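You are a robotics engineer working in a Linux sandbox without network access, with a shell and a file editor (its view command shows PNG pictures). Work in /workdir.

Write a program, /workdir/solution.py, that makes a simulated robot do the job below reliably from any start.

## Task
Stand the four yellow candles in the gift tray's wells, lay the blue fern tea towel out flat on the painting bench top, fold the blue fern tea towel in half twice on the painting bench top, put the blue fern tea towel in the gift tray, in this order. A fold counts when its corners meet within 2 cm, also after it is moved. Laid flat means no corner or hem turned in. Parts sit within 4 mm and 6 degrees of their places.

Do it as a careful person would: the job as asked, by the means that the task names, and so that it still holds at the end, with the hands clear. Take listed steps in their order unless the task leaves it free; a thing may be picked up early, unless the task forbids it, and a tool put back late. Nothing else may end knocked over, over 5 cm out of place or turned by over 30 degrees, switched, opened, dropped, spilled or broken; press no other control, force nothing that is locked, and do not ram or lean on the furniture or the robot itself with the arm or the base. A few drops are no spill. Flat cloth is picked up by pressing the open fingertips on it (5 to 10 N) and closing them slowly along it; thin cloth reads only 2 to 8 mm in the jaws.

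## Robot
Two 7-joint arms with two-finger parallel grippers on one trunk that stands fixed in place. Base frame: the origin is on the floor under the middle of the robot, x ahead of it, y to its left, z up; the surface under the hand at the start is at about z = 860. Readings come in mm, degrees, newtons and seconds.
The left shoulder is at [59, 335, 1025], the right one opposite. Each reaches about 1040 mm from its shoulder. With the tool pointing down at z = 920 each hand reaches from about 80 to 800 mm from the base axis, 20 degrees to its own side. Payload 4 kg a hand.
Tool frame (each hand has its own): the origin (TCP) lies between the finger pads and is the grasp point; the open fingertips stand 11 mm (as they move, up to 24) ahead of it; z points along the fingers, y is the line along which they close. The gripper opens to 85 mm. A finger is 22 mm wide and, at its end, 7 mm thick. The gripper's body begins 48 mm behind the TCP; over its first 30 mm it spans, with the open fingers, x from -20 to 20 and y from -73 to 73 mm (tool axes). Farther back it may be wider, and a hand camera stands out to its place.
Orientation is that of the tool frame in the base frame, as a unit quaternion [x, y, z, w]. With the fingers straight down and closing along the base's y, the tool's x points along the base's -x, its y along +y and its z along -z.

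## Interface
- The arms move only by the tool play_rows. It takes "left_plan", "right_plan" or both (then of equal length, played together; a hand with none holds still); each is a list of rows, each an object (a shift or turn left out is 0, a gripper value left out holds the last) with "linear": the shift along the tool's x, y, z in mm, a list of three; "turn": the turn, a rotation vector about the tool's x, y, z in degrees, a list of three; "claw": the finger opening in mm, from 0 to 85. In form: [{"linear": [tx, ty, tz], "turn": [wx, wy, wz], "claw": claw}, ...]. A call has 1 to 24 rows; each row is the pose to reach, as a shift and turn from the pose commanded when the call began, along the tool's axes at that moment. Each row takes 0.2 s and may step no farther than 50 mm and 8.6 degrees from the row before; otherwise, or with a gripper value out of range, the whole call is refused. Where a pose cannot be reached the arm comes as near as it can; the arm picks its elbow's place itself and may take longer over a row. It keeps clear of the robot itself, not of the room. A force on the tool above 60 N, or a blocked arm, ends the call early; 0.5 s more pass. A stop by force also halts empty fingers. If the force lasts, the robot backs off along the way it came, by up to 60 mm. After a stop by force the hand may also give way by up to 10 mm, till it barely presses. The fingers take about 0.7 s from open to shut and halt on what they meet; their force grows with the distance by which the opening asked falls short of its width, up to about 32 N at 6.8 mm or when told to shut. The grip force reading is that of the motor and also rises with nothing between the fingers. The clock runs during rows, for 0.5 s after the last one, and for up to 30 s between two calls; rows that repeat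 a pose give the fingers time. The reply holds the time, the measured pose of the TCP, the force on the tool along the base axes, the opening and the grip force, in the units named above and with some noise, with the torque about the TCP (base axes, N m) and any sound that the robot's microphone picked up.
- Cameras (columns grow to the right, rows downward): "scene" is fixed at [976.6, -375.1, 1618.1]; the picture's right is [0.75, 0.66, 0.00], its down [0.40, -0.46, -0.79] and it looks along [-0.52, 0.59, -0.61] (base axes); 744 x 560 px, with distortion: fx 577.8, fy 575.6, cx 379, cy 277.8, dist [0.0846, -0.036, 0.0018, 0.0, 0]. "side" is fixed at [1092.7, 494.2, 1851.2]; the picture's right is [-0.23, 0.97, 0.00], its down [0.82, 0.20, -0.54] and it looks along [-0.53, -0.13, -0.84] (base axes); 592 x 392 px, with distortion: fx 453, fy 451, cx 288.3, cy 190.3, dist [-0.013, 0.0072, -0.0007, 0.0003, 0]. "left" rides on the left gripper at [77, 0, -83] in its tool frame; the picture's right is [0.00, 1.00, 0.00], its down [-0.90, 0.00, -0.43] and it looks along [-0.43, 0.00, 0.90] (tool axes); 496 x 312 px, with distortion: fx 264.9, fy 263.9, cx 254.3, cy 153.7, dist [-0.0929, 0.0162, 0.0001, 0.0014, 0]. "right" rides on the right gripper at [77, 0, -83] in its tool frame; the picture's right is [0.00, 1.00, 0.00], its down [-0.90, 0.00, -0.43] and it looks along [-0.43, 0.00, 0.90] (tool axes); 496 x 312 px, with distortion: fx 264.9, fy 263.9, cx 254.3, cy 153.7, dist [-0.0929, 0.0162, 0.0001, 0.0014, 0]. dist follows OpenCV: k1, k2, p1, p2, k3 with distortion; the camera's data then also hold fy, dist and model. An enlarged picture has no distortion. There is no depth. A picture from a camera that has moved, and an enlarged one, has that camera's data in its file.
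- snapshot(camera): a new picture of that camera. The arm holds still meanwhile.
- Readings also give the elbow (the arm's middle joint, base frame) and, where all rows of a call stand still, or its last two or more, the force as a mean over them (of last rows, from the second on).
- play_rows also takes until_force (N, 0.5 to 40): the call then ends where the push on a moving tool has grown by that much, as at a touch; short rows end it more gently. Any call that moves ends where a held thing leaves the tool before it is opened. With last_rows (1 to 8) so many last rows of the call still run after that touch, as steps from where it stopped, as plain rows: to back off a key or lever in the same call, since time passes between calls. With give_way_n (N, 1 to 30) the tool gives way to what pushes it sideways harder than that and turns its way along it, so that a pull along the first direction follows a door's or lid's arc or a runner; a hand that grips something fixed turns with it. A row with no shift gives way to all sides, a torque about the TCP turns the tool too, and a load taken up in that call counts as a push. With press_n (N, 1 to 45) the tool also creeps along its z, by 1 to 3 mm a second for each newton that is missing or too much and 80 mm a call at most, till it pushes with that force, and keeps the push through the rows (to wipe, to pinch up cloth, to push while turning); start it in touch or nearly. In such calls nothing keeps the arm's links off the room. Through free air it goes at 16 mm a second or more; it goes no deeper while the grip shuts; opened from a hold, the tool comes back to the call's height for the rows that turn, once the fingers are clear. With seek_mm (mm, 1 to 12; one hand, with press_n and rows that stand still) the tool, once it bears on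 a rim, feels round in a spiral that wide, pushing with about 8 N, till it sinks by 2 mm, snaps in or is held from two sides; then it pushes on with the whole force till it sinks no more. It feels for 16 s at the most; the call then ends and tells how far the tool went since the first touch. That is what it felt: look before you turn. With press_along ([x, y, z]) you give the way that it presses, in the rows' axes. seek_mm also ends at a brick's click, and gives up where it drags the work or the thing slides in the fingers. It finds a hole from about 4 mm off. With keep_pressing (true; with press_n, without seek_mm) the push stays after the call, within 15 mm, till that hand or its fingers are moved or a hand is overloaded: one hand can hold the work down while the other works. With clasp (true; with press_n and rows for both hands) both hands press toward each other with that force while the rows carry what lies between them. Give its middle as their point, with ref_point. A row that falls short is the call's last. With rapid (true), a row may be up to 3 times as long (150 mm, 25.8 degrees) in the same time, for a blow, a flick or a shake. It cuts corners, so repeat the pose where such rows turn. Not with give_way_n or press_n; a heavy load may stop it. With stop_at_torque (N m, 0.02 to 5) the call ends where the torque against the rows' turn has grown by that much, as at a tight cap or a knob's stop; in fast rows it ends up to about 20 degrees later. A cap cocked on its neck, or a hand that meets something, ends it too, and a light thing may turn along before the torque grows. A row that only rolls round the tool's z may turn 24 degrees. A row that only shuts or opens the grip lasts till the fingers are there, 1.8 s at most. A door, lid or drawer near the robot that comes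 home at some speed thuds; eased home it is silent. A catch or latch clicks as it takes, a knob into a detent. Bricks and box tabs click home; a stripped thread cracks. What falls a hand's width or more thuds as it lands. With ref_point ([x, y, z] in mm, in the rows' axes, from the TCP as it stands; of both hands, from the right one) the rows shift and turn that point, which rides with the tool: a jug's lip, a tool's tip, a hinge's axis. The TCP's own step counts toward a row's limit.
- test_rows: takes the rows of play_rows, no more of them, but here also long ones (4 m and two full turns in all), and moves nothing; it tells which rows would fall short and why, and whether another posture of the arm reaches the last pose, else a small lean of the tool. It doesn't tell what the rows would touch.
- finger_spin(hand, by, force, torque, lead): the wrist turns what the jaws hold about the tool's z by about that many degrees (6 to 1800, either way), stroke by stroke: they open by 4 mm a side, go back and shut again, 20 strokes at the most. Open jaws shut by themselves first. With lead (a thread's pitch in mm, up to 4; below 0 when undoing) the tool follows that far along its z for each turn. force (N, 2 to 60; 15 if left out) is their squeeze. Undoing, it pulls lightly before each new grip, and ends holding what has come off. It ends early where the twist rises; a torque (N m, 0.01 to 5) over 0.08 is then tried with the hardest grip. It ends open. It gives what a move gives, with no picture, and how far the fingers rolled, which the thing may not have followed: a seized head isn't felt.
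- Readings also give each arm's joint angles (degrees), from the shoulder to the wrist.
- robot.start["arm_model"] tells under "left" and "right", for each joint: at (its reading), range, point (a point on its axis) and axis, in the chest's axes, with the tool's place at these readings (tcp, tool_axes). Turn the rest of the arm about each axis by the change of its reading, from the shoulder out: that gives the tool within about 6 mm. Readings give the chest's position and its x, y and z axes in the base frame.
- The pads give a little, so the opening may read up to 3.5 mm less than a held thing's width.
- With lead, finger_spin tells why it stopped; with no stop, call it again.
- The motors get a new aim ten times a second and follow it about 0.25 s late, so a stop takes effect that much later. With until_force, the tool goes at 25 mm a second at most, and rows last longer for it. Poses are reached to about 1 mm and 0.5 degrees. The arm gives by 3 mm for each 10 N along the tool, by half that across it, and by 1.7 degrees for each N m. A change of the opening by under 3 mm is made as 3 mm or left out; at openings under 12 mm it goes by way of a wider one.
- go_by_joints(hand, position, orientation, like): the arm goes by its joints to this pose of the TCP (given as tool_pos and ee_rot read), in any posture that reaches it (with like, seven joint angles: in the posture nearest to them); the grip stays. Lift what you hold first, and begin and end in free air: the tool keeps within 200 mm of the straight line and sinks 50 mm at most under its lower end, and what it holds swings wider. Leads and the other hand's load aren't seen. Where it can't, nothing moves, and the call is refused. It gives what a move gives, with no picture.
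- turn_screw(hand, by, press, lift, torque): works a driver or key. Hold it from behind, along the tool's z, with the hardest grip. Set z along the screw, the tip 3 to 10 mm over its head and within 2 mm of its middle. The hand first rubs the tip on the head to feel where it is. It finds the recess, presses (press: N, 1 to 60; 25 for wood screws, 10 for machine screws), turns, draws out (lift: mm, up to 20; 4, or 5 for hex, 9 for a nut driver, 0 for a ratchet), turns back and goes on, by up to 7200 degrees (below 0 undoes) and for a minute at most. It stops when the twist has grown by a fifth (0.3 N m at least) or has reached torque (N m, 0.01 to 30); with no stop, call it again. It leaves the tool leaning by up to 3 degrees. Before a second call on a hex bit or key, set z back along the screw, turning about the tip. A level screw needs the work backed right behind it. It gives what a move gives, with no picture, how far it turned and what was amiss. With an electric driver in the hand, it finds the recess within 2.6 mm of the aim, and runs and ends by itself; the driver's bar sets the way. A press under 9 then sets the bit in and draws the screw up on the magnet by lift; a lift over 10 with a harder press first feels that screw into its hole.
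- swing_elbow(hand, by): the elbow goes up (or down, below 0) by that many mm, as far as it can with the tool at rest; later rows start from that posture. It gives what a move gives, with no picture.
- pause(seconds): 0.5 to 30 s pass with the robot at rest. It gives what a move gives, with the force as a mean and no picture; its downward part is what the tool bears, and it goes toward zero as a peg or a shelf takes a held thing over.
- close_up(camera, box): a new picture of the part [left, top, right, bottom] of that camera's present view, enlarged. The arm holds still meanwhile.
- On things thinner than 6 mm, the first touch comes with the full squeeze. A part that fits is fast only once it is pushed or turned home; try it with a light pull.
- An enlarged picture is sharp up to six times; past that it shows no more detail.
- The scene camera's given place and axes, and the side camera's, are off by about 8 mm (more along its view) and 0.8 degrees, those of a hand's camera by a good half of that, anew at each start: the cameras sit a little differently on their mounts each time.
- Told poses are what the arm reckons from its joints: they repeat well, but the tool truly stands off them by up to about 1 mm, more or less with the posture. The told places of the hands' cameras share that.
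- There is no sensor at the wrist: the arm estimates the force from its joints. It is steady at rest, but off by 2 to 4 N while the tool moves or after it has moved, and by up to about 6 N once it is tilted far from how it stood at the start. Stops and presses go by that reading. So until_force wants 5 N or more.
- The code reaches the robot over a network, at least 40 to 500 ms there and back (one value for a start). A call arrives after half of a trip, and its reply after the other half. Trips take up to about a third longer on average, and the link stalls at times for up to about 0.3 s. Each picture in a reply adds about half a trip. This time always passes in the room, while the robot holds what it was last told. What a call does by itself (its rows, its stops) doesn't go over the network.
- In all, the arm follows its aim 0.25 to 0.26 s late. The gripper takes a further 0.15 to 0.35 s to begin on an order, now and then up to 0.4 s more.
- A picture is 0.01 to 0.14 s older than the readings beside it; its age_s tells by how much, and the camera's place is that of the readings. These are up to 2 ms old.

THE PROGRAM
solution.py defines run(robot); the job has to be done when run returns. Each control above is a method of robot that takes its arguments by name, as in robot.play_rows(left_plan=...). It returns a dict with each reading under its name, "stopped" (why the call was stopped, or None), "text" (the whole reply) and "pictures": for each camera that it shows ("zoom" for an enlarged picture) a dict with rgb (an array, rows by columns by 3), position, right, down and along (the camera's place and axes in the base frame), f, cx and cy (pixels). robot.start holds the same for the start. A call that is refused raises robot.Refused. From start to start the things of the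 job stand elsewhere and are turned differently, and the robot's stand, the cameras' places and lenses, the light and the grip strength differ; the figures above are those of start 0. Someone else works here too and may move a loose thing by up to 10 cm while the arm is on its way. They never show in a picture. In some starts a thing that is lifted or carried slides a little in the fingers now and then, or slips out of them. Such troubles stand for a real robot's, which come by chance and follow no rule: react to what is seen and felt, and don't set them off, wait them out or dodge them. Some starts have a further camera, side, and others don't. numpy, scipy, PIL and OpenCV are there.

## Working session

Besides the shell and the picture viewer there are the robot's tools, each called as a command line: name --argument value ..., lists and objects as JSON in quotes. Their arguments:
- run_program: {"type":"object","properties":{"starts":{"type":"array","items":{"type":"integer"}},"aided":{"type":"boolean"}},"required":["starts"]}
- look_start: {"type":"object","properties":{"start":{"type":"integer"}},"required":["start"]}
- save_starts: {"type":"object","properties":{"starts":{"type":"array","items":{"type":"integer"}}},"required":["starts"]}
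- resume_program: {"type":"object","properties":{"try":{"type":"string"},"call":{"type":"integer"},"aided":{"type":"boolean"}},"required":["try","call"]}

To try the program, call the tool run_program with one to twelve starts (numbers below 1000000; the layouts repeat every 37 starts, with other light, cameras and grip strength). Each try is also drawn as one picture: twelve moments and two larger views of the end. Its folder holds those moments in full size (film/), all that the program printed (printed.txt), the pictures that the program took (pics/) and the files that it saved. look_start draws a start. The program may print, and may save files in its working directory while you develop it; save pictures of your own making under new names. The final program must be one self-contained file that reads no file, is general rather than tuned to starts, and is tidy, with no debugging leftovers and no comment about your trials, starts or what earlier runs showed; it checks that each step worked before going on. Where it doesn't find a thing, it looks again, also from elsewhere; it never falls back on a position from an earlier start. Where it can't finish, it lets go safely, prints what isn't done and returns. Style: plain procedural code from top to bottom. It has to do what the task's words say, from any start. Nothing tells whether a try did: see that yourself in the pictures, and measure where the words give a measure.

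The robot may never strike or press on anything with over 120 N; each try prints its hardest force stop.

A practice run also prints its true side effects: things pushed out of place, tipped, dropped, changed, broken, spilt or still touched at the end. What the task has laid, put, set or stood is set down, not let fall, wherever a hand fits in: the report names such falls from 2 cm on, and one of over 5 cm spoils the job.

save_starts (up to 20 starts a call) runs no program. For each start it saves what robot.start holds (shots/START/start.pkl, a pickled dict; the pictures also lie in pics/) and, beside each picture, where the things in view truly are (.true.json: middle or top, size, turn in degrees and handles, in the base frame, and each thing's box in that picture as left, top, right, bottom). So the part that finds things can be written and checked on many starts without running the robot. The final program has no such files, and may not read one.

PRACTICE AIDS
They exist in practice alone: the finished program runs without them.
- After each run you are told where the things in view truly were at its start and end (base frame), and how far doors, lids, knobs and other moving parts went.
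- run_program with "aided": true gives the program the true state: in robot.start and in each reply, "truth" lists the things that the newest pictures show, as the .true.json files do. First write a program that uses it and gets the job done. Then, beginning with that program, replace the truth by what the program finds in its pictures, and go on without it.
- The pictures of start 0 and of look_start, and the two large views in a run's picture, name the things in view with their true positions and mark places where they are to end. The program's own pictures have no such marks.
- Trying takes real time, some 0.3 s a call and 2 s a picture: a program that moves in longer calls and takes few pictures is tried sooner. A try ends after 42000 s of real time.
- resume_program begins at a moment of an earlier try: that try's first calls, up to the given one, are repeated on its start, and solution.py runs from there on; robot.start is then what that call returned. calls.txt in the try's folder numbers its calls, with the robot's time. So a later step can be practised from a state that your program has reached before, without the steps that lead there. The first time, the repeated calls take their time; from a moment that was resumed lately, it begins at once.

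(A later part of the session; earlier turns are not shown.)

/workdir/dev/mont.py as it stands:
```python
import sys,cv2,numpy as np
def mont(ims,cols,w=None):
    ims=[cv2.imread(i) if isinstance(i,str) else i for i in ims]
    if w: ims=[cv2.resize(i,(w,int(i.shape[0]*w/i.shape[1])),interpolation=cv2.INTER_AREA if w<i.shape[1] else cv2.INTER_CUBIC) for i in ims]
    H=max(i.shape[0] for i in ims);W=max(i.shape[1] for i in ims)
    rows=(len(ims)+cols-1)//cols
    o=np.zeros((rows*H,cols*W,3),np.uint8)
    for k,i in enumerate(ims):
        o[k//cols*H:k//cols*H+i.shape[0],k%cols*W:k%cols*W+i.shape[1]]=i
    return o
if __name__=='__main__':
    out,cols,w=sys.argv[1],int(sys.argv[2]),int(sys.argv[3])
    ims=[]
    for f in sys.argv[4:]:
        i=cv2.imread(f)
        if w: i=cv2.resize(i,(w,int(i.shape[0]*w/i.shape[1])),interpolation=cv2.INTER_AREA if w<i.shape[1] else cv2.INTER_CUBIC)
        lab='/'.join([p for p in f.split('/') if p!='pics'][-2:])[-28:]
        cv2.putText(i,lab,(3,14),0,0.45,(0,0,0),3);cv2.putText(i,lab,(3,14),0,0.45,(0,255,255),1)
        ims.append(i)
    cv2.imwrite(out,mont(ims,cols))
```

run_program --starts '[1,2,5,8,10,13,14,20,22,26,30,36]' --aided true

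```text
start 1: the program ran to its end; ended at 56 s after 25 calls; force stops 0; side effects: none; picture: runs/008_start1/film.png
truly, at the start (base frame, mm): beeswax votive middle [398.0, -155.0, 898.0], turned -90.0 degrees; beeswax votive middle [461.0, -189.0, 898.0], turned 91.0 degrees; beeswax votive middle [528.0, -155.0, 898.0], turned -90.0 degrees; beeswax votive middle [598.0, -247.0, 877.0], turned 6.0 degrees; blue fern tea towel middle [489.0, -724.0, 879.0], its own corners [[371.0, -814.0, 862.0], [522.0, -774.0, 861.0], [620.0, -722.0, 861.0], [423.0, -663.0, 863.0]], 32% lying open; painting bench top top [790.0, -100.0, 860.0], turned -90.0 degrees; gift tray top [495.0, 47.0, 872.0], turned -90.0 degrees; gift tray middle [495.0, 20.0, 881.0], turned -90.0 degrees; gift parts board middle [495.0, -20.0, 864.0], turned -90.0 degrees
truly, at the end (base frame, mm): beeswax votive middle [398.0, -155.0, 898.0], turned -90.0 degrees; beeswax votive middle [461.0, -189.0, 898.0], turned 91.0 degrees; beeswax votive middle [528.0, -155.0, 898.0], turned -90.0 degrees; beeswax votive middle [932.0, -102.0, 877.0], turned 24.0 degrees; blue fern tea towel middle [562.0, -393.0, 864.0], its own corners [[446.0, -581.0, 862.0], [660.0, -560.0, 861.0], [635.0, -218.0, 865.0], [454.0, -207.0, 865.0]], 82% lying open; painting bench top top [790.0, -100.0, 860.0], turned -90.0 degrees; gift tray top [495.0, 47.0, 872.0], turned -90.0 degrees; glass muller middle [780.0, -600.0, 910.0], turned 90.0 degrees
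truly, parts that move: painting bench bottom far right drawer slides from 0 (shut) to 601 (open) mm: 0 at the start, 0 to 0 on the way, 0 at the end; painting bench top right drawer slides from 0 (shut) to 601 (open) mm: 0 at the start, 0 to 0 on the way, 0 at the end; painting bench bottom right drawer slides from 0 (shut) to 601 (open) mm: 0 at the start, 0 to 0 on the way, 0 at the end

start 2: the program ran to its end; ended at 61 s after 28 calls; force stops 0; side effects: none; picture: runs/008_start2/film.png
truly, at the start (base frame, mm): beeswax votive middle [383.0, 139.0, 898.0], turned 178.0 degrees; beeswax votive middle [492.0, 53.0, 877.0], turned -6.0 degrees; beeswax votive middle [557.0, 63.0, 877.0], turned -3.0 degrees; beeswax votive middle [672.0, 128.0, 877.0], turned -94.0 degrees; blue fern tea towel middle [481.0, -418.0, 877.0], its own corners [[375.0, -457.0, 878.0], [505.0, -483.0, 861.0], [632.0, -387.0, 878.0], [429.0, -333.0, 861.0]], 31% lying open; painting bench top top [790.0, 200.0, 860.0], turned -90.0 degrees; gift tray top [495.0, 347.0, 872.0], turned -90.0 degrees; gift tray middle [495.0, 320.0, 881.0], turned -90.0 degrees; gift parts board middle [495.0, 280.0, 864.0], turned -90.0 degrees; glass muller middle [780.0, -300.0, 910.0], turned 90.0 degrees
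truly, at the end (base frame, mm): beeswax votive middle [383.0, 139.0, 898.0], turned 178.0 degrees; beeswax votive middle [492.0, 53.0, 877.0], turned -6.0 degrees; beeswax votive middle [557.0, 63.0, 877.0], turned -3.0 degrees; beeswax votive middle [672.0, 128.0, 877.0], turned -94.0 degrees; blue fern tea towel middle [479.0, -294.0, 866.0], its own corners [[495.0, -342.0, 861.0], [631.0, -269.0, 861.0], [337.0, -249.0, 825.0], [325.0, -339.0, 807.0]], 42% lying open; painting bench top top [790.0, 200.0, 860.0], turned -90.0 degrees; gift tray top [495.0, 347.0, 872.0], turned -90.0 degrees; gift tray middle [495.0, 320.0, 881.0], turned -90.0 degrees; gift parts board middle [495.0, 280.0, 864.0], turned -90.0 degrees; glass muller middle [780.0, -300.0, 910.0], turned 90.0 degrees
truly, parts that move: painting bench bottom far right drawer slides from 0 (shut) to 601 (open) mm: 0 at the start, 0 to 0 on the way, 0 at the end; painting bench top right drawer slides from 0 (shut) to 601 (open) mm: 0 at the start, 0 to 0 on the way, 0 at the end; painting bench bottom right drawer slides from 0 (shut) to 601 (open) mm: 0 at the start, 0 to 0 on the way, 0 at the end

start 5: the program ran to its end; ended at 100 s after 46 calls; force stops 0; side effects: none; picture: runs/008_start5/film.png
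truly, at the start (base frame, mm): beeswax votive middle [575.0, 100.0, 877.0], turned -176.0 degrees; beeswax votive middle [562.0, 195.0, 898.0], turned -90.0 degrees; beeswax votive middle [479.0, 179.0, 898.0], turned 120.0 degrees; beeswax votive middle [655.0, 187.0, 898.0], turned -18.0 degrees; blue fern tea towel middle [581.0, -353.0, 876.0], its own corners [[459.0, -447.0, 863.0], [607.0, -407.0, 861.0], [716.0, -371.0, 863.0], [573.0, -252.0, 861.0]], 33% lying open; painting bench top top [890.0, 250.0, 860.0], turned -90.0 degrees; gift tray top [595.0, 397.0, 872.0], turned -90.0 degrees
truly, at the end (base frame, mm): beeswax votive middle [575.0, 100.0, 877.0], turned -176.0 degrees; beeswax votive middle [562.0, 195.0, 898.0], turned -90.0 degrees; beeswax votive middle [479.0, 179.0, 898.0], turned 120.0 degrees; beeswax votive middle [655.0, 187.0, 898.0], turned -18.0 degrees; blue fern tea towel middle [692.0, -66.0, 865.0], its own corners [[639.0, -284.0, 862.0], [870.0, -176.0, 861.0], [769.0, 87.0, 866.0], [582.0, 72.0, 861.0]], 84% lying open; painting bench top top [890.0, 250.0, 860.0], turned -90.0 degrees; gift tray top [595.0, 397.0, 872.0], turned -90.0 degrees; glass muller middle [880.0, -250.0, 910.0], turned 90.0 degrees; painting bench top right drawer middle [827.0, 20.0, 730.0], slid to 0.0 (shut 0.0, open 601.0); glass mulling slab middle [1070.0, -250.0, 865.0], turned -90.0 degrees; wooden palette middle [830.0, -430.0, 862.0], turned -86.0 degrees; rinsing jar middle [1040.0, 30.0, 910.0], turned 90.0 degrees; gift parts board middle [595.0, 330.0, 864.0], turned -90.0 degrees; gift tray middle [595.0, 370.0, 881.0], turned -90.0 degrees; open wax polish tin middle [1090.0, 160.0, 871.0], turned 90.0 degrees; painting bench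 top far right drawer middle [827.0, -440.0, 730.0], slid to 0.0 (shut 0.0, open 601.0)
truly, parts that move: painting bench top far right drawer slides from 0 (shut) to 601 (open) mm: 0 at the start, 0 to 0 on the way, 0 at the end; painting bench bottom far right drawer slides from 0 (shut) to 601 (open) mm: 0 at the start, 0 to 0 on the way, 0 at the end; painting bench top right drawer slides from 0 (shut) to 601 (open) mm: 0 at the start, 0 to 0 on the way, 0 at the end; painting bench bottom right drawer slides from 0 (shut) to 601 (open) mm: 0 at the start, 0 to 0 on the way, 0 at the end

start 8: the program ran to its end; ended at 140 s after 52 calls; force stops 0; side effects: none; picture: runs/008_start8/film.png
truly, at the start (base frame, mm): beeswax votive middle [524.0, 128.0, 898.0], turned 101.0 degrees; beeswax votive middle [714.0, 154.0, 898.0], turned -85.0 degrees; beeswax votive middle [586.0, 136.0, 898.0], turned -40.0 degrees; beeswax votive middle [708.0, 50.0, 877.0], turned 3.0 degrees; blue fern tea towel middle [592.0, -386.0, 876.0], its own corners [[543.0, -487.0, 875.0], [620.0, -446.0, 861.0], [735.0, -353.0, 861.0], [503.0, -295.0, 866.0]], 33% lying open; painting bench top top [890.0, 200.0, 860.0], turned -90.0 degrees; gift tray top [595.0, 347.0, 872.0], turned -90.0 degrees; gift tray middle [595.0, 320.0, 881.0], turned -90.0 degrees; gift parts board middle [595.0, 280.0, 864.0], turned -90.0 degrees
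truly, at the end (base frame, mm): beeswax votive middle [524.0, 128.0, 898.0], turned 101.0 degrees; beeswax votive middle [714.0, 154.0, 898.0], turned -85.0 degrees; beeswax votive middle [586.0, 136.0, 898.0], turned -40.0 degrees; beeswax votive middle [585.0, 57.0, 878.0], turned 1.0 degrees; blue fern tea towel middle [572.0, -259.0, 871.0], its own corners [[513.0, -328.0, 861.0], [748.0, -286.0, 873.0], [421.0, -225.0, 834.0], [580.0, -204.0, 861.0]], 43% lying open; painting bench top top [890.0, 200.0, 860.0], turned -90.0 degrees; gift tray top [595.0, 347.0, 872.0], turned -90.0 degrees; glass muller middle [880.0, -300.0, 910.0], turned 90.0 degrees; gift tray middle [595.0, 320.0, 881.0], turned -90.0 degrees
truly, parts that move: painting bench top far right drawer slides from 0 (shut) to 601 (open) mm: 0 at the start, 0 to 0 on the way, 0 at the end; painting bench bottom far right drawer slides from 0 (shut) to 601 (open) mm: 0 at the start, 0 to 0 on the way, 0 at the end; painting bench top right drawer slides from 0 (shut) to 601 (open) mm: 0 at the start, 0 to 0 on the way, 0 at the end; painting bench bottom right drawer slides from 0 (shut) to 601 (open) mm: 0 at the start, 0 to 0 on the way, 0 at the end

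start 10: the program ran to its end; ended at 49 s after 25 calls; force stops 0; side effects: none; picture: runs/008_start10/film.png
truly, at the start (base frame, mm): beeswax votive middle [408.0, 8.0, 877.0], turned -1.0 degrees; beeswax votive middle [466.0, 66.0, 898.0], turned -141.0 degrees; beeswax votive middle [527.0, 95.0, 898.0], turned -90.0 degrees; beeswax votive middle [592.0, 95.0, 898.0], turned -90.0 degrees; blue fern tea towel middle [487.0, -431.0, 877.0], its own corners [[428.0, -523.0, 866.0], [523.0, -492.0, 861.0], [631.0, -399.0, 861.0], [481.0, -359.0, 861.0]], 33% lying open; painting bench top top [790.0, 150.0, 860.0], turned -90.0 degrees; gift tray top [495.0, 297.0, 872.0], turned -90.0 degrees; gift parts board middle [495.0, 230.0, 864.0], turned -90.0 degrees; gift tray middle [495.0, 270.0, 881.0], turned -90.0 degrees
truly, at the end (base frame, mm): beeswax votive middle [537.0, 7.0, 878.0], turned -1.0 degrees; beeswax votive middle [466.0, 66.0, 898.0], turned -141.0 degrees; beeswax votive middle [527.0, 95.0, 898.0], turned -90.0 degrees; beeswax votive middle [592.0, 95.0, 898.0], turned -90.0 degrees; blue fern tea towel middle [574.0, -164.0, 865.0], its own corners [[469.0, -358.0, 862.0], [650.0, -297.0, 861.0], [676.0, 22.0, 886.0], [484.0, 13.0, 861.0]], 73% lying open; painting bench top top [790.0, 150.0, 860.0], turned -90.0 degrees; gift tray top [495.0, 297.0, 872.0], turned -90.0 degrees; gift tray middle [495.0, 270.0, 881.0], turned -90.0 degrees; gift parts board middle [495.0, 230.0, 864.0], turned -90.0 degrees; glass muller middle [780.0, -350.0, 910.0], turned 90.0 degrees
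truly, parts that move: painting bench bottom far right drawer slides from 0 (shut) to 601 (open) mm: 0 at the start, 0 to 0 on the way, 0 at the end; painting bench top right drawer slides from 0 (shut) to 601 (open) mm: 0 at the start, 0 to 0 on the way, 0 at the end; painting bench bottom right drawer slides from 0 (shut) to 601 (open) mm: 0 at the start, 0 to 0 on the way, 0 at the end

start 13: the program ran to its end; ended at 56 s after 28 calls; force stops 0; side effects: none; picture: runs/008_start13/film.png
truly, at the start (base frame, mm): beeswax votive middle [439.0, 132.0, 898.0], turned -32.0 degrees; beeswax votive middle [512.0, 145.0, 898.0], turned -90.0 degrees; beeswax votive middle [577.0, 145.0, 898.0], turned -90.0 degrees; beeswax votive middle [655.0, 118.0, 898.0], turned 36.0 degrees; blue fern tea towel middle [542.0, -433.0, 876.0], its own corners [[451.0, -536.0, 861.0], [580.0, -509.0, 861.0], [700.0, -405.0, 873.0], [531.0, -373.0, 862.0]], 34% lying open; painting bench top top [840.0, 200.0, 860.0], turned -90.0 degrees; gift tray top [545.0, 347.0, 872.0], turned -90.0 degrees; gift parts board middle [545.0, 280.0, 864.0], turned -90.0 degrees; gift tray middle [545.0, 320.0, 881.0], turned -90.0 degrees
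truly, at the end (base frame, mm): beeswax votive middle [439.0, 132.0, 898.0], turned -32.0 degrees; beeswax votive middle [512.0, 145.0, 898.0], turned -90.0 degrees; beeswax votive middle [577.0, 145.0, 898.0], turned -90.0 degrees; beeswax votive middle [650.0, 127.0, 898.0], turned 11.0 degrees; blue fern tea towel middle [623.0, -107.0, 865.0], its own corners [[497.0, -251.0, 861.0], [687.0, -232.0, 861.0], [670.0, 26.0, 886.0], [524.0, 50.0, 861.0]], 62% lying open; painting bench top top [840.0, 200.0, 860.0], turned -90.0 degrees; gift tray top [545.0, 347.0, 872.0], turned -90.0 degrees; gift tray middle [545.0, 320.0, 881.0], turned -90.0 degrees; gift parts board middle [545.0, 280.0, 864.0], turned -90.0 degrees; glass muller middle [830.0, -300.0, 910.0], turned 90.0 degrees
truly, parts that move: painting bench bottom far right drawer slides from 0 (shut) to 601 (open) mm: 0 at the start, 0 to 0 on the way, 0 at the end; painting bench top right drawer slides from 0 (shut) to 601 (open) mm: 0 at the start, 0 to 0 on the way, 0 at the end; brush spinner crank turns from 0 (shut) to 360 (open) degrees: -0 at the start, -0 to -0 on the way, -0 at the end; painting bench bottom right drawer slides from 0 (shut) to 601 (open) mm: 0 at the start, 0 to 0 on the way, 0 at the end

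start 14: the program ran to its end; ended at 105 s after 46 calls; force stops 0; side effects: none; picture: runs/008_start14/film.png
truly, at the start (base frame, mm): beeswax votive middle [426.0, 263.0, 898.0], turned -74.0 degrees; beeswax votive middle [513.0, 295.0, 898.0], turned -90.0 degrees; beeswax votive middle [601.0, 275.0, 898.0], turned 70.0 degrees; beeswax votive middle [674.0, 209.0, 878.0], turned 8.0 degrees; blue fern tea towel middle [543.0, -297.0, 877.0], its own corners [[414.0, -369.0, 862.0], [553.0, -341.0, 861.0], [688.0, -284.0, 861.0], [467.0, -211.0, 861.0]], 34% lying open; painting bench top top [840.0, 350.0, 860.0], turned -90.0 degrees; gift tray top [545.0, 497.0, 872.0], turned -90.0 degrees; gift parts board middle [545.0, 430.0, 864.0], turned -90.0 degrees; gift tray middle [545.0, 470.0, 881.0], turned -90.0 degrees
truly, at the end (base frame, mm): beeswax votive middle [426.0, 263.0, 898.0], turned -74.0 degrees; beeswax votive middle [513.0, 295.0, 898.0], turned -90.0 degrees; beeswax votive middle [601.0, 275.0, 898.0], turned 70.0 degrees; beeswax votive middle [671.0, 228.0, 878.0], turned -1.0 degrees; blue fern tea towel middle [633.0, 2.0, 865.0], its own corners [[557.0, -201.0, 862.0], [796.0, -110.0, 861.0], [684.0, 201.0, 861.0], [523.0, 38.0, 861.0]], 71% lying open; painting bench top top [840.0, 350.0, 860.0], turned -90.0 degrees; gift tray top [545.0, 497.0, 872.0], turned -90.0 degrees; glass muller middle [830.0, -150.0, 910.0], turned 90.0 degrees; wooden palette middle [780.0, -330.0, 862.0], turned -86.0 degrees; glass mulling slab middle [1020.0, -150.0, 865.0], turned -90.0 degrees; gift parts board middle [545.0, 430.0, 864.0], turned -90.0 degrees; gift tray middle [545.0, 470.0, 881.0], turned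 -90.0 degrees; rinsing jar middle [990.0, 130.0, 910.0], turned 90.0 degrees; open wax polish tin middle [1040.0, 260.0, 871.0], turned 90.0 degrees; wide priming brush middle [811.0, 550.0, 866.0], turned -92.0 degrees; paint brush middle [1143.0, -294.0, 973.0], turned 154.0 degrees
truly, parts that move: painting bench bottom far right drawer slides from 0 (shut) to 601 (open) mm: 0 at the start, 0 to 0 on the way, 0 at the end; brush spinner crank turns from 0 (shut) to 360 (open) degrees: -0 at the start, -0 to -0 on the way, -0 at the end; painting bench top right drawer slides from 0 (shut) to 601 (open) mm: 0 at the start, 0 to 0 on the way, 0 at the end; painting bench bottom right drawer slides from 0 (shut) to 601 (open) mm: 0 at the start, 0 to 0 on the way, 0 at the end

start 20: the program ran to its end; ended at 122 s after 46 calls; force stops 0; side effects: none; picture: runs/008_start20/film.png
truly, at the start (base frame, mm): beeswax votive middle [447.0, 295.0, 898.0], turned -90.0 degrees; beeswax votive middle [512.0, 295.0, 898.0], turned -90.0 degrees; beeswax votive middle [612.0, 216.0, 877.0], turned -1.0 degrees; beeswax votive middle [722.0, 298.0, 878.0], turned -91.0 degrees; blue fern tea towel middle [540.0, -265.0, 882.0], its own corners [[434.0, -351.0, 862.0], [562.0, -302.0, 861.0], [668.0, -229.0, 864.0], [456.0, -228.0, 861.0]], 27% lying open; painting bench top top [840.0, 350.0, 860.0], turned -90.0 degrees; gift tray top [545.0, 497.0, 872.0], turned -90.0 degrees; gift parts board middle [545.0, 430.0, 864.0], turned -90.0 degrees; gift tray middle [545.0, 470.0, 881.0], turned -90.0 degrees
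truly, at the end (base frame, mm): beeswax votive middle [447.0, 295.0, 898.0], turned -90.0 degrees; beeswax votive middle [512.0, 295.0, 898.0], turned -90.0 degrees; beeswax votive middle [612.0, 216.0, 877.0], turned -1.0 degrees; beeswax votive middle [722.0, 298.0, 878.0], turned -91.0 degrees; blue fern tea towel middle [623.0, 12.0, 870.0], its own corners [[538.0, -177.0, 862.0], [740.0, -130.0, 861.0], [673.0, 212.0, 861.0], [519.0, 102.0, 861.0]], 59% lying open; painting bench top top [840.0, 350.0, 860.0], turned -90.0 degrees; gift tray top [545.0, 497.0, 872.0], turned -90.0 degrees; glass muller middle [830.0, -150.0, 910.0], turned 90.0 degrees; wooden palette middle [780.0, -330.0, 862.0], turned -86.0 degrees; gift parts board middle [545.0, 430.0, 864.0], turned -90.0 degrees; gift tray middle [545.0, 470.0, 881.0], turned -90.0 degrees; rinsing jar middle [990.0, 130.0, 910.0], turned 90.0 degrees; glass mulling slab middle [1020.0, -150.0, 865.0], turned -90.0 degrees; open wax polish tin middle [1040.0, 260.0, 871.0], turned 90.0 degrees; wide priming brush middle [811.0, 550.0, 866.0], turned -92.0 degrees; open blue paint tin middle [1040.0, 370.0, 871.0], turned 90.0 degrees
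truly, parts that move: painting bench bottom far right drawer slides from 0 (shut) to 601 (open) mm: 0 at the start, 0 to 0 on the way, 0 at the end; painting bench top right drawer slides from 0 (shut) to 601 (open) mm: 0 at the start, 0 to 0 on the way, 0 at the end; painting bench bottom right drawer slides from 0 (shut) to 601 (open) mm: 0 at the start, 0 to 0 on the way, 0 at the end

start 22: the program ran to its end; ended at 52 s after 25 calls; force stops 0; side effects: none; picture: runs/008_start22/film.png
truly, at the start (base frame, mm): beeswax votive middle [485.0, 76.0, 898.0], turned -142.0 degrees; beeswax votive middle [563.0, 95.0, 898.0], turned -90.0 degrees; beeswax votive middle [627.0, 95.0, 898.0], turned -90.0 degrees; beeswax votive middle [567.0, 0.0, 878.0], turned 176.0 degrees; blue fern tea towel middle [599.0, -401.0, 875.0], its own corners [[476.0, -492.0, 863.0], [624.0, -451.0, 861.0], [733.0, -404.0, 869.0], [543.0, -316.0, 861.0]], 31% lying open; painting bench top top [890.0, 150.0, 860.0], turned -90.0 degrees; gift tray top [595.0, 297.0, 872.0], turned -90.0 degrees; gift tray middle [595.0, 270.0, 881.0], turned -90.0 degrees; gift parts board middle [595.0, 230.0, 864.0], turned -90.0 degrees
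truly, at the end (base frame, mm): beeswax votive middle [485.0, 76.0, 898.0], turned -142.0 degrees; beeswax votive middle [563.0, 95.0, 898.0], turned -90.0 degrees; beeswax votive middle [627.0, 95.0, 898.0], turned -90.0 degrees; beeswax votive middle [567.0, 0.0, 878.0], turned 176.0 degrees; blue fern tea towel middle [670.0, -168.0, 865.0], its own corners [[574.0, -307.0, 861.0], [725.0, -279.0, 866.0], [741.0, 11.0, 879.0], [538.0, -61.0, 866.0]], 70% lying open; painting bench top top [890.0, 150.0, 860.0], turned -90.0 degrees; gift tray top [595.0, 297.0, 872.0], turned -90.0 degrees; glass muller middle [880.0, -350.0, 910.0], turned 90.0 degrees
truly, parts that move: painting bench bottom far right drawer slides from 0 (shut) to 601 (open) mm: 0 at the start, 0 to 0 on the way, 0 at the end; painting bench top right drawer slides from 0 (shut) to 601 (open) mm: 0 at the start, 0 to 0 on the way, 0 at the end; painting bench bottom right drawer slides from 0 (shut) to 601 (open) mm: 0 at the start, 0 to 0 on the way, 0 at the end

start 26: the program ran to its end; ended at 57 s after 28 calls; force stops 0; side effects: none; picture: runs/008_start26/film.png
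truly, at the start (base frame, mm): beeswax votive middle [348.0, 595.0, 898.0], turned -90.0 degrees; beeswax votive middle [413.0, 595.0, 898.0], turned -90.0 degrees; beeswax votive middle [484.0, 579.0, 898.0], turned -146.0 degrees; beeswax votive middle [549.0, 509.0, 877.0], turned -1.0 degrees; blue fern tea towel middle [438.0, 52.0, 883.0], its own corners [[333.0, -46.0, 865.0], [484.0, 9.0, 861.0], [558.0, 103.0, 862.0], [365.0, 72.0, 861.0]], 26% lying open; painting bench top top [740.0, 650.0, 860.0], turned -90.0 degrees; gift tray top [445.0, 797.0, 872.0], turned -90.0 degrees; wooden palette middle [680.0, -30.0, 862.0], turned -86.0 degrees; glass muller middle [730.0, 150.0, 910.0], turned 90.0 degrees
truly, at the end (base frame, mm): beeswax votive middle [348.0, 595.0, 898.0], turned -90.0 degrees; beeswax votive middle [413.0, 595.0, 898.0], turned -90.0 degrees; beeswax votive middle [484.0, 579.0, 898.0], turned -146.0 degrees; beeswax votive middle [549.0, 509.0, 877.0], turned -1.0 degrees; blue fern tea towel middle [474.0, 34.0, 863.0], its own corners [[364.0, -158.0, 862.0], [570.0, -126.0, 865.0], [602.0, 210.0, 878.0], [355.0, 218.0, 863.0]], 90% lying open; painting bench top top [740.0, 650.0, 860.0], turned -90.0 degrees; gift tray top [445.0, 797.0, 872.0], turned -90.0 degrees; wooden palette middle [680.0, -30.0, 862.0], turned -86.0 degrees; glass muller middle [730.0, 150.0, 910.0], turned 90.0 degrees; gift parts board middle [445.0, 730.0, 864.0], turned -90.0 degrees; gift tray middle [445.0, 770.0, 881.0], turned -90.0 degrees
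truly, parts that move: painting bench top far right drawer slides from 0 (shut) to 601 (open) mm: 0 at the start, 0 to 0 on the way, 0 at the end; painting bench bottom far right drawer slides from 0 (shut) to 601 (open) mm: 0 at the start, 0 to 0 on the way, 0 at the end; painting bench top right drawer slides from 0 (shut) to 601 (open) mm: 0 at the start, 0 to 0 on the way, 0 at the end; painting bench bottom right drawer slides from 0 (shut) to 601 (open) mm: 0 at the start, 0 to 0 on the way, 0 at the end; brush spinner crank turns from 0 (shut) to 360 (open) degrees: -0 at the start, -0 to -0 on the way, -0 at the end

start 30: the program ran to its end; ended at 61 s after 28 calls; force stops 0; side effects: none; picture: runs/008_start30/film.png
truly, at the start (base frame, mm): beeswax votive middle [383.0, 259.0, 877.0], turned -1.0 degrees; beeswax votive middle [455.0, 323.0, 898.0], turned 15.0 degrees; beeswax votive middle [527.0, 345.0, 898.0], turned -90.0 degrees; beeswax votive middle [593.0, 358.0, 898.0], turned -130.0 degrees; blue fern tea towel middle [495.0, -189.0, 880.0], its own corners [[381.0, -266.0, 863.0], [534.0, -228.0, 861.0], [616.0, -169.0, 862.0], [405.0, -155.0, 861.0]], 27% lying open; painting bench top top [790.0, 400.0, 860.0], turned -90.0 degrees; gift tray top [495.0, 547.0, 872.0], turned -90.0 degrees; gift tray middle [495.0, 520.0, 881.0], turned -90.0 degrees; gift parts board middle [495.0, 480.0, 864.0], turned -90.0 degrees; wide priming brush middle [761.0, 600.0, 866.0], turned -92.0 degrees
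truly, at the end (base frame, mm): beeswax votive middle [383.0, 259.0, 877.0], turned -1.0 degrees; beeswax votive middle [455.0, 323.0, 898.0], turned 15.0 degrees; beeswax votive middle [527.0, 345.0, 898.0], turned -90.0 degrees; beeswax votive middle [593.0, 358.0, 898.0], turned -130.0 degrees; blue fern tea towel middle [536.0, -8.0, 863.0], its own corners [[430.0, -204.0, 862.0], [674.0, -165.0, 861.0], [649.0, 149.0, 889.0], [416.0, 173.0, 861.0]], 90% lying open; painting bench top top [790.0, 400.0, 860.0], turned -90.0 degrees; gift tray top [495.0, 547.0, 872.0], turned -90.0 degrees; gift tray middle [495.0, 520.0, 881.0], turned -90.0 degrees; gift parts board middle [495.0, 480.0, 864.0], turned -90.0 degrees; glass muller middle [780.0, -100.0, 910.0], turned 90.0 degrees

start 36: the program ran to its end; ended at 131 s after 46 calls; force stops 0; side effects: none; picture: runs/008_start36/film.png
truly, at the start (base frame, mm): beeswax votive middle [398.0, 245.0, 898.0], turned -90.0 degrees; beeswax votive middle [470.0, 163.0, 877.0], turned 177.0 degrees; beeswax votive middle [527.0, 245.0, 898.0], turned -90.0 degrees; beeswax votive middle [592.0, 245.0, 898.0], turned -90.0 degrees; blue fern tea towel middle [486.0, -249.0, 882.0], its own corners [[425.0, -345.0, 890.0], [509.0, -279.0, 861.0], [570.0, -260.0, 897.0], [411.0, -228.0, 861.0]], 22% lying open; painting bench top top [790.0, 300.0, 860.0], turned -90.0 degrees; gift tray top [495.0, 447.0, 872.0], turned -90.0 degrees; glass muller middle [780.0, -200.0, 910.0], turned 90.0 degrees; gift parts board middle [495.0, 380.0, 864.0], turned -90.0 degrees; gift tray middle [495.0, 420.0, 881.0], turned -90.0 degrees
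truly, at the end (base frame, mm): beeswax votive middle [398.0, 245.0, 898.0], turned -90.0 degrees; beeswax votive middle [470.0, 163.0, 877.0], turned 177.0 degrees; beeswax votive middle [527.0, 245.0, 898.0], turned -90.0 degrees; beeswax votive middle [601.0, 263.0, 885.0], turned -137.0 degrees; blue fern tea towel middle [619.0, 82.0, 869.0], its own corners [[607.0, -127.0, 862.0], [802.0, 33.0, 866.0], [643.0, 238.0, 861.0], [494.0, 95.0, 861.0]], 62% lying open; painting bench top top [790.0, 300.0, 860.0], turned -90.0 degrees; gift tray top [495.0, 448.0, 872.0], turned -90.0 degrees; rinsing jar middle [940.0, 80.0, 910.0], turned 90.0 degrees; glass muller middle [780.0, -200.0, 910.0], turned 90.0 degrees; gift parts board middle [495.0, 380.0, 864.0], turned -90.0 degrees; gift tray middle [495.0, 421.0, 881.0], turned -90.0 degrees; open wax polish tin middle [990.0, 210.0, 871.0], turned 90.0 degrees; wide priming brush middle [761.0, 500.0, 866.0], turned -92.0 degrees; glass mulling slab middle [970.0, -200.0, 865.0], turned -90.0 degrees; brush pot middle [1090.0, 80.0, 920.0], turned 90.0 degrees; open blue paint tin middle [990.0, 320.0, 871.0], turned 90.0 degrees
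truly, parts that move: painting bench top far right drawer slides from 0 (shut) to 601 (open) mm: 0 at the start, 0 to 0 on the way, 0 at the end; painting bench bottom far right drawer slides from 0 (shut) to 601 (open) mm: 0 at the start, 0 to 0 on the way, 0 at the end; painting bench top right drawer slides from 0 (shut) to 601 (open) mm: 0 at the start, 0 to 0 on the way, 0 at the end; painting bench bottom right drawer slides from 0 (shut) to 601 (open) mm: 0 at the start, 0 to 0 on the way, 0 at the end
```

```bash
cd /workdir; for s in 1 2 5 8; do echo == $s; cat runs/008_start$s/log.txt | cut -c1-170; done
```

```text
== 1
[7.2/14] corners [[371, -814, 862], [522, -774, 861], [620, -722, 861], [423, -663, 863]] open 0.32 top 924.0
[7.2/14] right pinch [ 596. -722.] yaw 1 lean 0 var 0 gap 40
[10.5/20] down None | r [596.5, -721.7, 862.0] F[0.4, 0.1, 0.2] gap 40.3 gf 0.0
[12.2/29]   rows | r [597.1, -721.7, 861.7] F[0.2, 0.3, 7.0] gap 2.3 gf 23.7
[14.2/42] lifted None | r [594.5, -722.7, 924.2] F[0.5, -0.1, -1.6] gap 2.3 gf 23.6
[22.4/78] corners [[470, -605, 862], [693, -530, 861], [633, -208, 866], [509, -405, 861]] open 0.71 top 899.0
[22.4/78] left pinch [ 625. -231.] yaw -88 lean 27 var 0 gap 40
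[22.4/78] right pinch [ 675. -514.] yaw 317 lean 0 var 0 gap 40
[28.7/94] down None | l [623.8, -240.4, 869.8] F[1.0, -1.3, 1.6] gap 39.6 gf 0.1 | r [673.6, -515.2, 863.8] F[0.8, 0.4, -2.0] gap 40.3 gf 0.1
[31.2/110]   rows | l [624.4, -240.8, 867.4] F[0.0, -0.6, 6.4] gap 2.0 gf 23.6
[33.0/123]   rows | r [675.8, -516.4, 862.7] F[-0.6, 0.3, 8.7] gap 1.7 gf 23.5
[35.3/142] lifted the right hand fell short | l [625.3, -237.7, 924.7] F[1.1, -0.7, 0.7] gap 2.0 gf 23.8 | r [674.4, -512.7, 921.8] F[-0.1, -0.1, -0.3] gap 1.7 gf 24.0
[39.5/173] up None | l [460.3, -263.9, 1121.1] F[-0.1, -0.6, 0.4] gap 2.0 gf 23.3 | r [459.5, -535.1, 1119.7] F[1.8, 0.8, -0.5] gap 1.7 gf 23.7
[41.4/187] STOP stopped in row 1 (left hand): the force on the tool changed by as much as was asked; the c
[41.4/187] taut stopped in row 1 (left hand): the force on the tool changed by as much as was asked; the commanded pose now lies on the row's line, as far along as the to
[41.4/191] corners [[474, -572, 906], [479, -573, 1112], [454, -262, 1144], [503, -297, 921]] open 0.14 top 1144.0
[46.6/241] laid None | l [634.3, -255.9, 868.0] F[1.2, -0.5, 1.5] gap 2.0 gf 23.6 | r [635.6, -543.0, 868.3] F[-0.3, 0.3, -1.3] gap 1.7 gf 23.8
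[46.6/245] corners [[440, -579, 862], [655, -568, 862], [626, -268, 892], [452, -208, 866]] open 0.79 top 892.0
[55.0/270] corners [[446, -581, 862], [660, -560, 861], [635, -218, 865], [454, -207, 865]] open 0.82 top 898.0
== 2
[6.3/11] corners [[375, -457, 878], [505, -483, 861], [632, -387, 878], [429, -333, 861]] open 0.31 top 916.0
[6.3/11] right pinch [ 608. -392.] yaw 12 lean 0 var 1 gap 40
[9.6/19] down None | r [609.4, -390.3, 862.7] F[1.9, -0.6, 1.2] gap 40.4 gf 0.4
[12.7/33]   rows | r [610.6, -389.6, 862.8] F[0.5, 1.3, 6.8] gap 8.8 gf 2.9
[18.5/58]   rows | r [609.8, -390.6, 862.7] F[0.9, 0.8, 3.9] gap 2.4 gf 17.2
[19.9/67] lifted None | r [607.7, -392.5, 929.2] F[0.7, -0.3, 0.0] gap 2.4 gf 17.1
[27.0/98] corners [[496, -424, 863], [653, -336, 861], [650, -69, 886], [458, -157, 861]] open 0.56 top 904.0
[27.0/98] left pinch [639. -90.] yaw -98 lean 12 var 1 gap 40
[27.0/98] right pinch [ 638. -317.] yaw 309 lean 0 var 1 gap 40
[31.5/107] down None | l [637.7, -97.8, 865.2] F[0.2, 1.5, 0.3] gap 40.0 gf 0.0 | r [637.5, -318.8, 862.7] F[1.7, -1.0, 2.4] gap 40.0 gf 0.0
[34.4/128]   rows | l [637.5, -98.9, 864.7] F[-1.4, 2.1, 6.9] gap 6.0 gf 2.2
[35.8/141]   rows | l [638.3, -98.9, 865.1] F[-0.6, 2.0, 3.6] gap 2.0 gf 34.6
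[38.1/174]   rows | r [637.5, -319.0, 863.1] F[0.1, -1.7, 6.7] gap 8.8 gf 3.8
[39.9/201]   rows | r [637.0, -317.8, 863.4] F[1.2, -1.7, 3.5] gap 3.6 gf 22.9
[41.7/217] lifted None | l [637.1, -97.3, 925.7] F[0.4, 1.5, 0.3] gap 1.6 gf 34.7 | r [637.6, -317.5, 929.0] F[0.7, 0.1, -0.3] gap 3.6 gf 21.7
[46.0/242] STOP stopped in row 17 (left hand): the held thing left the tool; the commanded pose is now the
[46.0/242] up stopped in row 17 (left hand): the held thing left the tool; the commanded pose is now the measured one | l [459.5, 34.5, 1121.4] F[-0.5, 1.3, -0.5] gap 0.0
[48.8/256] taut None | l [460.4, 90.4, 1120.1] F[-0.3, 0.7, -0.7] gap 0.0 gf 21.6 | r [459.4, -290.1, 1119.9] F[0.3, 1.2, 1.7] gap 3.2 gf 21.3
[48.8/258] corners [[504, -323, 962], [465, -279, 1090], [496, -288, 861], [422, -155, 861]] open 0.16 top 1132.0
[53.5/280] laid None | l [635.3, 83.9, 868.4] F[-1.2, 1.3, 0.2] gap 0.0 gf 21.0 | r [636.3, -282.5, 870.0] F[-1.1, 0.9, 6.5] gap 3.6 gf 21.9
[53.5/283] corners [[496, -342, 861], [629, -267, 861], [336, -249, 824], [320, -340, 808]] open 0.42 top 888.0
[60.4/300] corners [[495, -342, 861], [631, -269, 861], [337, -249, 825], [325, -339, 807]] open 0.42 top 896.0
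== 5
[5.4/10] corners [[459, -447, 863], [607, -407, 861], [716, -371, 863], [573, -252, 861]] open 0.33 top 918.0
[5.4/10] right pinch [ 692. -368.] yaw 352 lean 0 var 2 gap 40
[7.8/15] down None | r [693.6, -367.5, 861.6] F[0.6, 1.1, 2.8] gap 40.5 gf 0.1
[8.6/18]   rows | r [693.4, -367.9, 861.2] F[0.0, 0.9, 3.3] gap 40.5 gf 0.4
[11.9/35]   rows | r [694.9, -365.3, 867.8] F[1.5, 4.0, 12.6] gap 2.0 gf 38.6
[13.3/43] lifted the right hand fell short | r [690.6, -369.7, 921.7] F[0.4, 0.5, 1.2] gap 1.5 gf 39.0
[20.4/73] corners [[575, -281, 863], [819, -223, 861], [744, 138, 869], [585, 72, 861]] open 0.87 top 887.0
[20.4/73] left pinch [736. 115.] yaw 50 lean 12 var 2 gap 40
[20.4/73] right pinch [ 802. -206.] yaw 316 lean 21 var 2 gap 40
[24.6/81] down None | l [743.9, 121.2, 867.7] F[0.0, 1.1, 1.0] gap 40.5 gf 0.0 | r [805.8, -211.6, 865.2] F[1.6, -1.0, 1.1] gap 40.5 gf 0.1
[25.4/86]   rows | l [743.9, 121.3, 865.4] F[-0.1, 2.0, 2.2] gap 40.5 gf 0.2
[38.0/153]   rows | l [743.8, 121.2, 864.7] F[-0.8, 1.7, 1.6] gap 2.0 gf 38.8
[38.8/160]   rows | r [806.1, -211.6, 865.0] F[1.2, -0.9, 3.3] gap 40.5 gf 0.1
[42.6/184]   rows | r [806.6, -211.0, 865.9] F[-0.2, -0.3, 6.2] gap 0.0 gf 31.3
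[44.1/196] lifted None | l [740.7, 121.9, 929.5] F[-0.1, 1.1, 1.1] gap 2.0 gf 38.7 | r [807.1, -212.4, 926.2] F[1.4, 0.1, 1.1] gap 0.0 gf 31.5
[51.2/228] corners [[600, -279, 862], [844, -202, 861], [757, 125, 881], [584, 73, 861]] open 0.84 top 886.0
[51.2/228] left pinch [748. 103.] yaw 38 lean 12 var 2 gap 40
[51.2/228] right pinch [ 825. -187.] yaw 331 lean 21 var 2 gap 40
[56.1/245] down None | l [754.7, 109.0, 863.8] F[-0.2, 3.0, 5.2] gap 40.0 gf 0.4 | r [832.1, -190.9, 866.4] F[0.9, 0.1, 1.4] gap 40.5 gf 0.1
[56.9/250]   rows | l [754.7, 108.9, 863.8] F[0.0, 3.5, 5.9] gap 40.0 gf 1.3
[60.4/269]   rows | l [754.9, 108.3, 864.2] F[-0.9, 1.1, 6.2] gap 2.4 gf 38.8
[61.2/273]   rows | r [832.0, -190.7, 865.9] F[0.9, 0.1, 2.6] gap 40.5 gf 0.2
[68.9/310]   rows | r [831.9, -191.1, 866.1] F[1.0, 0.0, 4.7] gap 0.0 gf 31.5
[70.4/320] lifted None | l [753.4, 107.8, 925.0] F[0.3, 1.2, 0.9] gap 2.4 gf 39.3 | r [831.3, -190.8, 927.5] F[1.0, 0.5, 0.1] gap 0.0 gf 31.7
[76.7/336] corners [[619, -281, 862], [857, -188, 861], [766, 110, 865], [584, 73, 861]] open 0.85 top 889.0
[76.7/336] left pinch [756.  88.] yaw 35 lean 15 var 2 gap 40
[76.7/336] right pinch [ 837. -174.] yaw 335 lean 24 var 2 gap 40
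[80.9/342] down None | l [764.3, 95.3, 863.4] F[0.2, 1.3, 2.9] gap 40.0 gf 0.0 | r [845.0, -177.7, 866.5] F[0.5, -0.6, 0.5] gap 40.0 gf 0.0
[81.7/345]   rows | l [764.3, 95.2, 863.4] F[-0.4, 1.5, 4.7] gap 40.5 gf 0.4
[89.1/378]   rows | l [764.1, 96.2, 863.6] F[-0.6, 4.3, 5.5] gap 2.0 gf 33.0
[89.9/383]   rows | r [845.2, -178.3, 865.8] F[1.1, -0.2, 2.4] gap 40.0 gf 0.4
[93.4/401]   rows | r [845.3, -178.3, 866.4] F[1.1, -0.9, 4.6] gap 0.0 gf 32.1
[95.6/415] lifted None | l [761.8, 92.7, 927.5] F[-0.7, 1.9, 1.4] gap 2.0 gf 33.0 | r [844.0, -174.8, 928.6] F[0.9, 0.6, -0.5] gap 0.0 gf 31.9
== 8
[5.7/10] corners [[543, -487, 875], [620, -446, 861], [735, -353, 861], [503, -295, 866]] open 0.33 top 910.0
[5.7/10] right pinch [ 712. -358.] yaw 13 lean 0 var 3 gap 40
[8.2/15] down None | r [711.8, -357.1, 861.9] F[0.3, -0.5, 0.0] gap 40.0 gf 0.2
[9.0/18]   rows | r [712.1, -356.8, 860.0] F[0.3, 0.2, 1.5] gap 40.0 gf 0.2
[18.1/58]   rows | r [711.8, -357.0, 861.8] F[0.6, 1.6, 1.7] gap 2.4 gf 39.9
[19.7/70] lifted None | r [711.7, -359.0, 928.9] F[1.1, 1.2, -0.4] gap 2.4 gf 39.4
[28.2/113] corners [[555, -309, 864], [803, -262, 861], [739, 88, 892], [597, -94, 861]] open 0.72 top 900.0
[28.2/113] left pinch [731.  65.] yaw -80 lean 12 var 3 gap 40
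[28.2/113] right pinch [ 786. -245.] yaw 314 lean 15 var 3 gap 40
[33.3/126] down None | l [734.6, 60.6, 863.7] F[0.4, 0.4, 0.4] gap 40.4 gf 0.1 | r [790.8, -250.2, 865.4] F[-1.9, 0.9, 2.6] gap 40.4 gf 0.0
[34.1/132]   rows | l [734.9, 60.9, 862.8] F[0.3, 0.3, 2.8] gap 40.4 gf 0.9
[37.5/150]   rows | l [735.0, 60.5, 864.1] F[0.0, -0.9, 1.7] gap 0.0 gf 23.5
[38.4/154]   rows | r [790.6, -250.2, 864.1] F[-1.1, -0.1, 3.0] gap 40.4 gf 0.2
[60.6/290]   rows | r [790.8, -250.3, 865.5] F[-0.1, 1.3, 0.2] gap 0.0 gf 24.4
[63.1/301] lifted None | l [732.1, 57.2, 928.2] F[0.3, 1.2, -0.4] gap 0.0 gf 23.6 | r [791.1, -250.3, 929.5] F[-1.0, 2.0, -0.4] gap 0.0 gf 24.0
[71.2/316] corners [[568, -311, 862], [816, -249, 861], [744, 93, 866], [597, -94, 861]] open 0.74 top 885.0
[71.2/316] left pinch [736.  70.] yaw -79 lean 15 var 3 gap 40
[71.2/316] right pinch [ 798. -233.] yaw 318 lean 18 var 3 gap 40
[75.5/323] down None | l [737.7, 61.5, 866.0] F[1.7, 0.5, 0.7] gap 40.0 gf 0.0 | r [804.5, -237.3, 865.5] F[-0.1, 1.5, 2.2] gap 39.6 gf 0.1
[76.3/328]   rows | l [737.5, 61.7, 865.0] F[1.5, 0.3, 2.9] gap 40.0 gf 0.4
[81.2/348]   rows | l [737.1, 62.2, 864.7] F[0.4, -0.3, 0.4] gap 0.0 gf 25.6
[82.0/353]   rows | r [804.6, -237.3, 864.9] F[-0.9, 2.0, 3.8] gap 39.6 gf 0.2
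[94.6/412]   rows | r [803.6, -237.3, 865.9] F[0.0, 2.5, 2.6] gap 1.6 gf 33.3
[96.2/425] lifted None | l [737.6, 64.2, 929.5] F[0.0, -0.3, -1.4] gap 0.0 gf 25.1 | r [804.3, -238.0, 929.1] F[-1.2, 1.2, 0.3] gap 0.8 gf 29.2
[103.0/447] corners [[578, -309, 863], [821, -256, 863], [752, 95, 865], [602, -88, 861]] open 0.75 top 885.0
[103.0/447] left pinch [744.  72.] yaw -78 lean 15 var 3 gap 40
[103.0/447] right pinch [ 804. -239.] yaw 316 lean 18 var 3 gap 40
[107.3/455] down None | l [743.9, 62.7, 865.0] F[0.1, 0.5, 4.5] gap 40.4 gf 0.3 | r [810.5, -243.9, 865.7] F[-1.1, 3.0, 0.2] gap 40.4 gf 0.0
[108.1/458]   rows | l [744.0, 62.8, 864.9] F[-0.2, 0.6, 5.8] gap 40.4 gf 0.5
[111.7/477]   rows | l [743.8, 62.4, 864.9] F[-1.2, -0.1, 3.8] gap 1.6 gf 33.8
[112.5/483]   rows | r [810.8, -244.2, 865.2] F[-0.6, 3.1, 2.8] gap 40.8 gf 0.3
[120.6/519]   rows | r [810.4, -245.1, 865.6] F[-2.9, 2.2, 3.1] gap 1.6 gf 32.4
[122.4/532] lifted None | l [746.0, 66.3, 926.7] F[0.5, 0.5, 0.6] gap 1.2 gf 31.6 | r [808.5, -244.7, 928.6] F[-2.0, 3.2, 2.2] gap 1.6 gf 32.3
[125.8/550] STOP stopped in row 13 (left hand): the held thing left the tool; the commanded pose is now the
[125.8/550] up stopped in row 13 (left hand): the held thing left the tool; the commanded pose is now the measured one | l [590.8, 40.0, 1088.1] F[0.9, 0.1, 0.5] gap 0.0 
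[129.4/567] taut None | l [559.6, 89.7, 1120.2] F[1.1, 0.2, -1.2] gap 0.0 gf 19.9 | r [559.8, -290.2, 1120.2] F[-1.3, 1.3, 0.1] gap 1.6 gf 32.2
[129.4/570] corners [[560, -336, 885], [568, -295, 1132], [470, -117, 861], [600, -152, 861]] open 0.3 top 1132.0
[134.0/593] laid None | l [735.6, 84.9, 868.4] F[-0.6, 0.0, -0.5] gap 0.0 gf 19.8 | r [735.2, -284.2, 867.2] F[-3.3, 0.8, 1.9] gap 1.6 gf 32.2
[134.0/595] corners [[513, -328, 861], [743, -289, 879], [416, -226, 841], [580, -204, 861]] open 0.43 top 902.0
[139.9/608] corners [[513, -328, 861], [748, -286, 873], [421, -225, 834], [580, -204, 861]] open 0.43 top 902.0
```

```bash
cd /workdir; for s in 10 22 13 26 14 30 20 36; do echo == $s $(grep -m1 -o "var.*" runs/008_start$s/log.txt); grep -E "lifted|up |taut |laid" runs/008_start$s/log.txt | sed -E 's/\[[-0-9., ]+\] F\[[-0-9., ]+\]//g; s/stopped in row [0-9]+//; s/; the commanded[^|]*//' | cut -c1-110 | tr '\n' ';'; echo; done; python3 dev/mont.py view/a.png 4 480 $(for s in 1 10 22 26 30 13; do P=($(ls runs/008_start$s/pics/*_right.png)); echo ${P[3]} ${P[-1]};  done)
```

```text
== 10 var 0 gap 30
[11.4/31] lifted None | r  gap 2.0 gf 32.8;[33.2/143] lifted None | l  gap 2.4 gf 33.3 | r  gap 2.4 gf 3.3;[37.5/186] up None | l  gap 2.8 gf 32.4 | r  gap 2.0 gf 32.8;[38.7/200] taut  (right hand): the force on the tool changed by as much as was asked| l  gap 2.4 gf 32.4 | r  ;[43.3/234] laid None | l  gap 2.4 gf 33.2 | r  gap 2.0 gf 32.8;
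== 22 var 0 gap 50
[12.4/40] lifted the right hand fell short | r  gap 2.3 gf 21.7;[33.4/131] lifted None | l  gap 2.3 gf 21.7 | r  gap 2.0 gf 22.1;[37.2/160] up the left hand fell short | l  gap 2.3 gf 21.8 | r  gap 2.0 gf 21.5;[38.5/170] taut  (left hand): the force on the tool changed by as much as was asked| l  gap 2.3 gf 21.3 | r  g;[43.3/217] laid None | l  gap 2.3 gf 21.9 | r  gap 2.0 gf 22.0;
== 13 var 1 gap 30
[15.2/52] lifted None | r  gap 1.5 gf 14.0;[37.9/159] lifted None | l  gap 2.4 gf 35.4 | r  gap 1.5 gf 31.1;[42.4/200] up None | l  gap 2.4 gf 36.0 | r  gap 2.4 gf 33.6;[43.7/210] taut  (right hand): the force on the tool changed by as much as was asked| l  gap 2.4 gf 36.1 | r  ;[48.4/246] laid None | l  gap 2.4 gf 35.6 | r  gap 2.4 gf 32.9;
== 26 var 1 gap 50
[14.4/46] lifted None | r  gap 2.8 gf 19.7;[40.4/210] lifted None | l  gap 2.5 gf 21.7 | r  gap 2.5 gf 8.6;[44.6/242] up None | l  gap 2.5 gf 22.0 | r  gap 2.0 gf 22.0;[46.3/255] taut  (left hand): the force on the tool changed by as much as was asked| l  gap 2.5 gf 21.3 | r  g;[51.2/281] laid None | l  gap 2.5 gf 21.6 | r  gap 2.0 gf 22.3;
== 14 var 2 gap 30
[23.8/96] lifted None | r  gap 2.1 gf 44.2;[46.2/233] lifted None | l  gap 2.4 gf 43.9 | r  gap 0.0 gf 35.6;[73.8/350] lifted None | l  gap 0.0 gf 35.3 | r  gap 0.0 gf 35.4;[101.2/466] lifted None | l  gap 2.4 gf 44.1 | r  gap 0.0 gf 35.8;
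== 30 var 2 gap 50
[19.1/70] lifted None | r  gap 2.7 gf 44.1;[46.2/236] lifted None | l  gap 3.1 gf 18.3 | r  gap 2.0 gf 42.9;[48.2/249] up None | l  gap 3.1 gf 17.3 | r  gap 2.0 gf 42.8;[49.9/259] taut  (left hand): the force on the tool changed by as much as was asked| l  gap 2.7 gf 43.2 | r  g;[55.0/291] laid None | l  gap 2.7 gf 44.0 | r  gap 2.0 gf 42.3;
== 20 var 3 gap 30
[19.9/73] lifted None | r  gap 2.5 gf 33.0;[62.2/311] lifted None | l  gap 2.9 gf 7.3 | r  gap 0.0 gf 21.1;[89.6/435] lifted None | l  gap 3.2 gf 3.0 | r  gap 0.0 gf 27.2;[118.1/552] lifted None | l  gap 2.5 gf 32.5 | r  gap 0.0 gf 26.4;
== 36 var 3 gap 50
[20.2/103] lifted None | r  gap 3.8 gf 36.3;[48.0/269] lifted None | l  gap 2.9 gf 28.8 | r  gap 0.0 gf 5.0;[84.6/419] lifted None | l  gap 0.0 gf 26.6 | r  gap 0.0 gf 6.7;[127.7/569] lifted None | l  gap 0.6 gf 18.0 | r  gap 0.0 gf 17.1;
```

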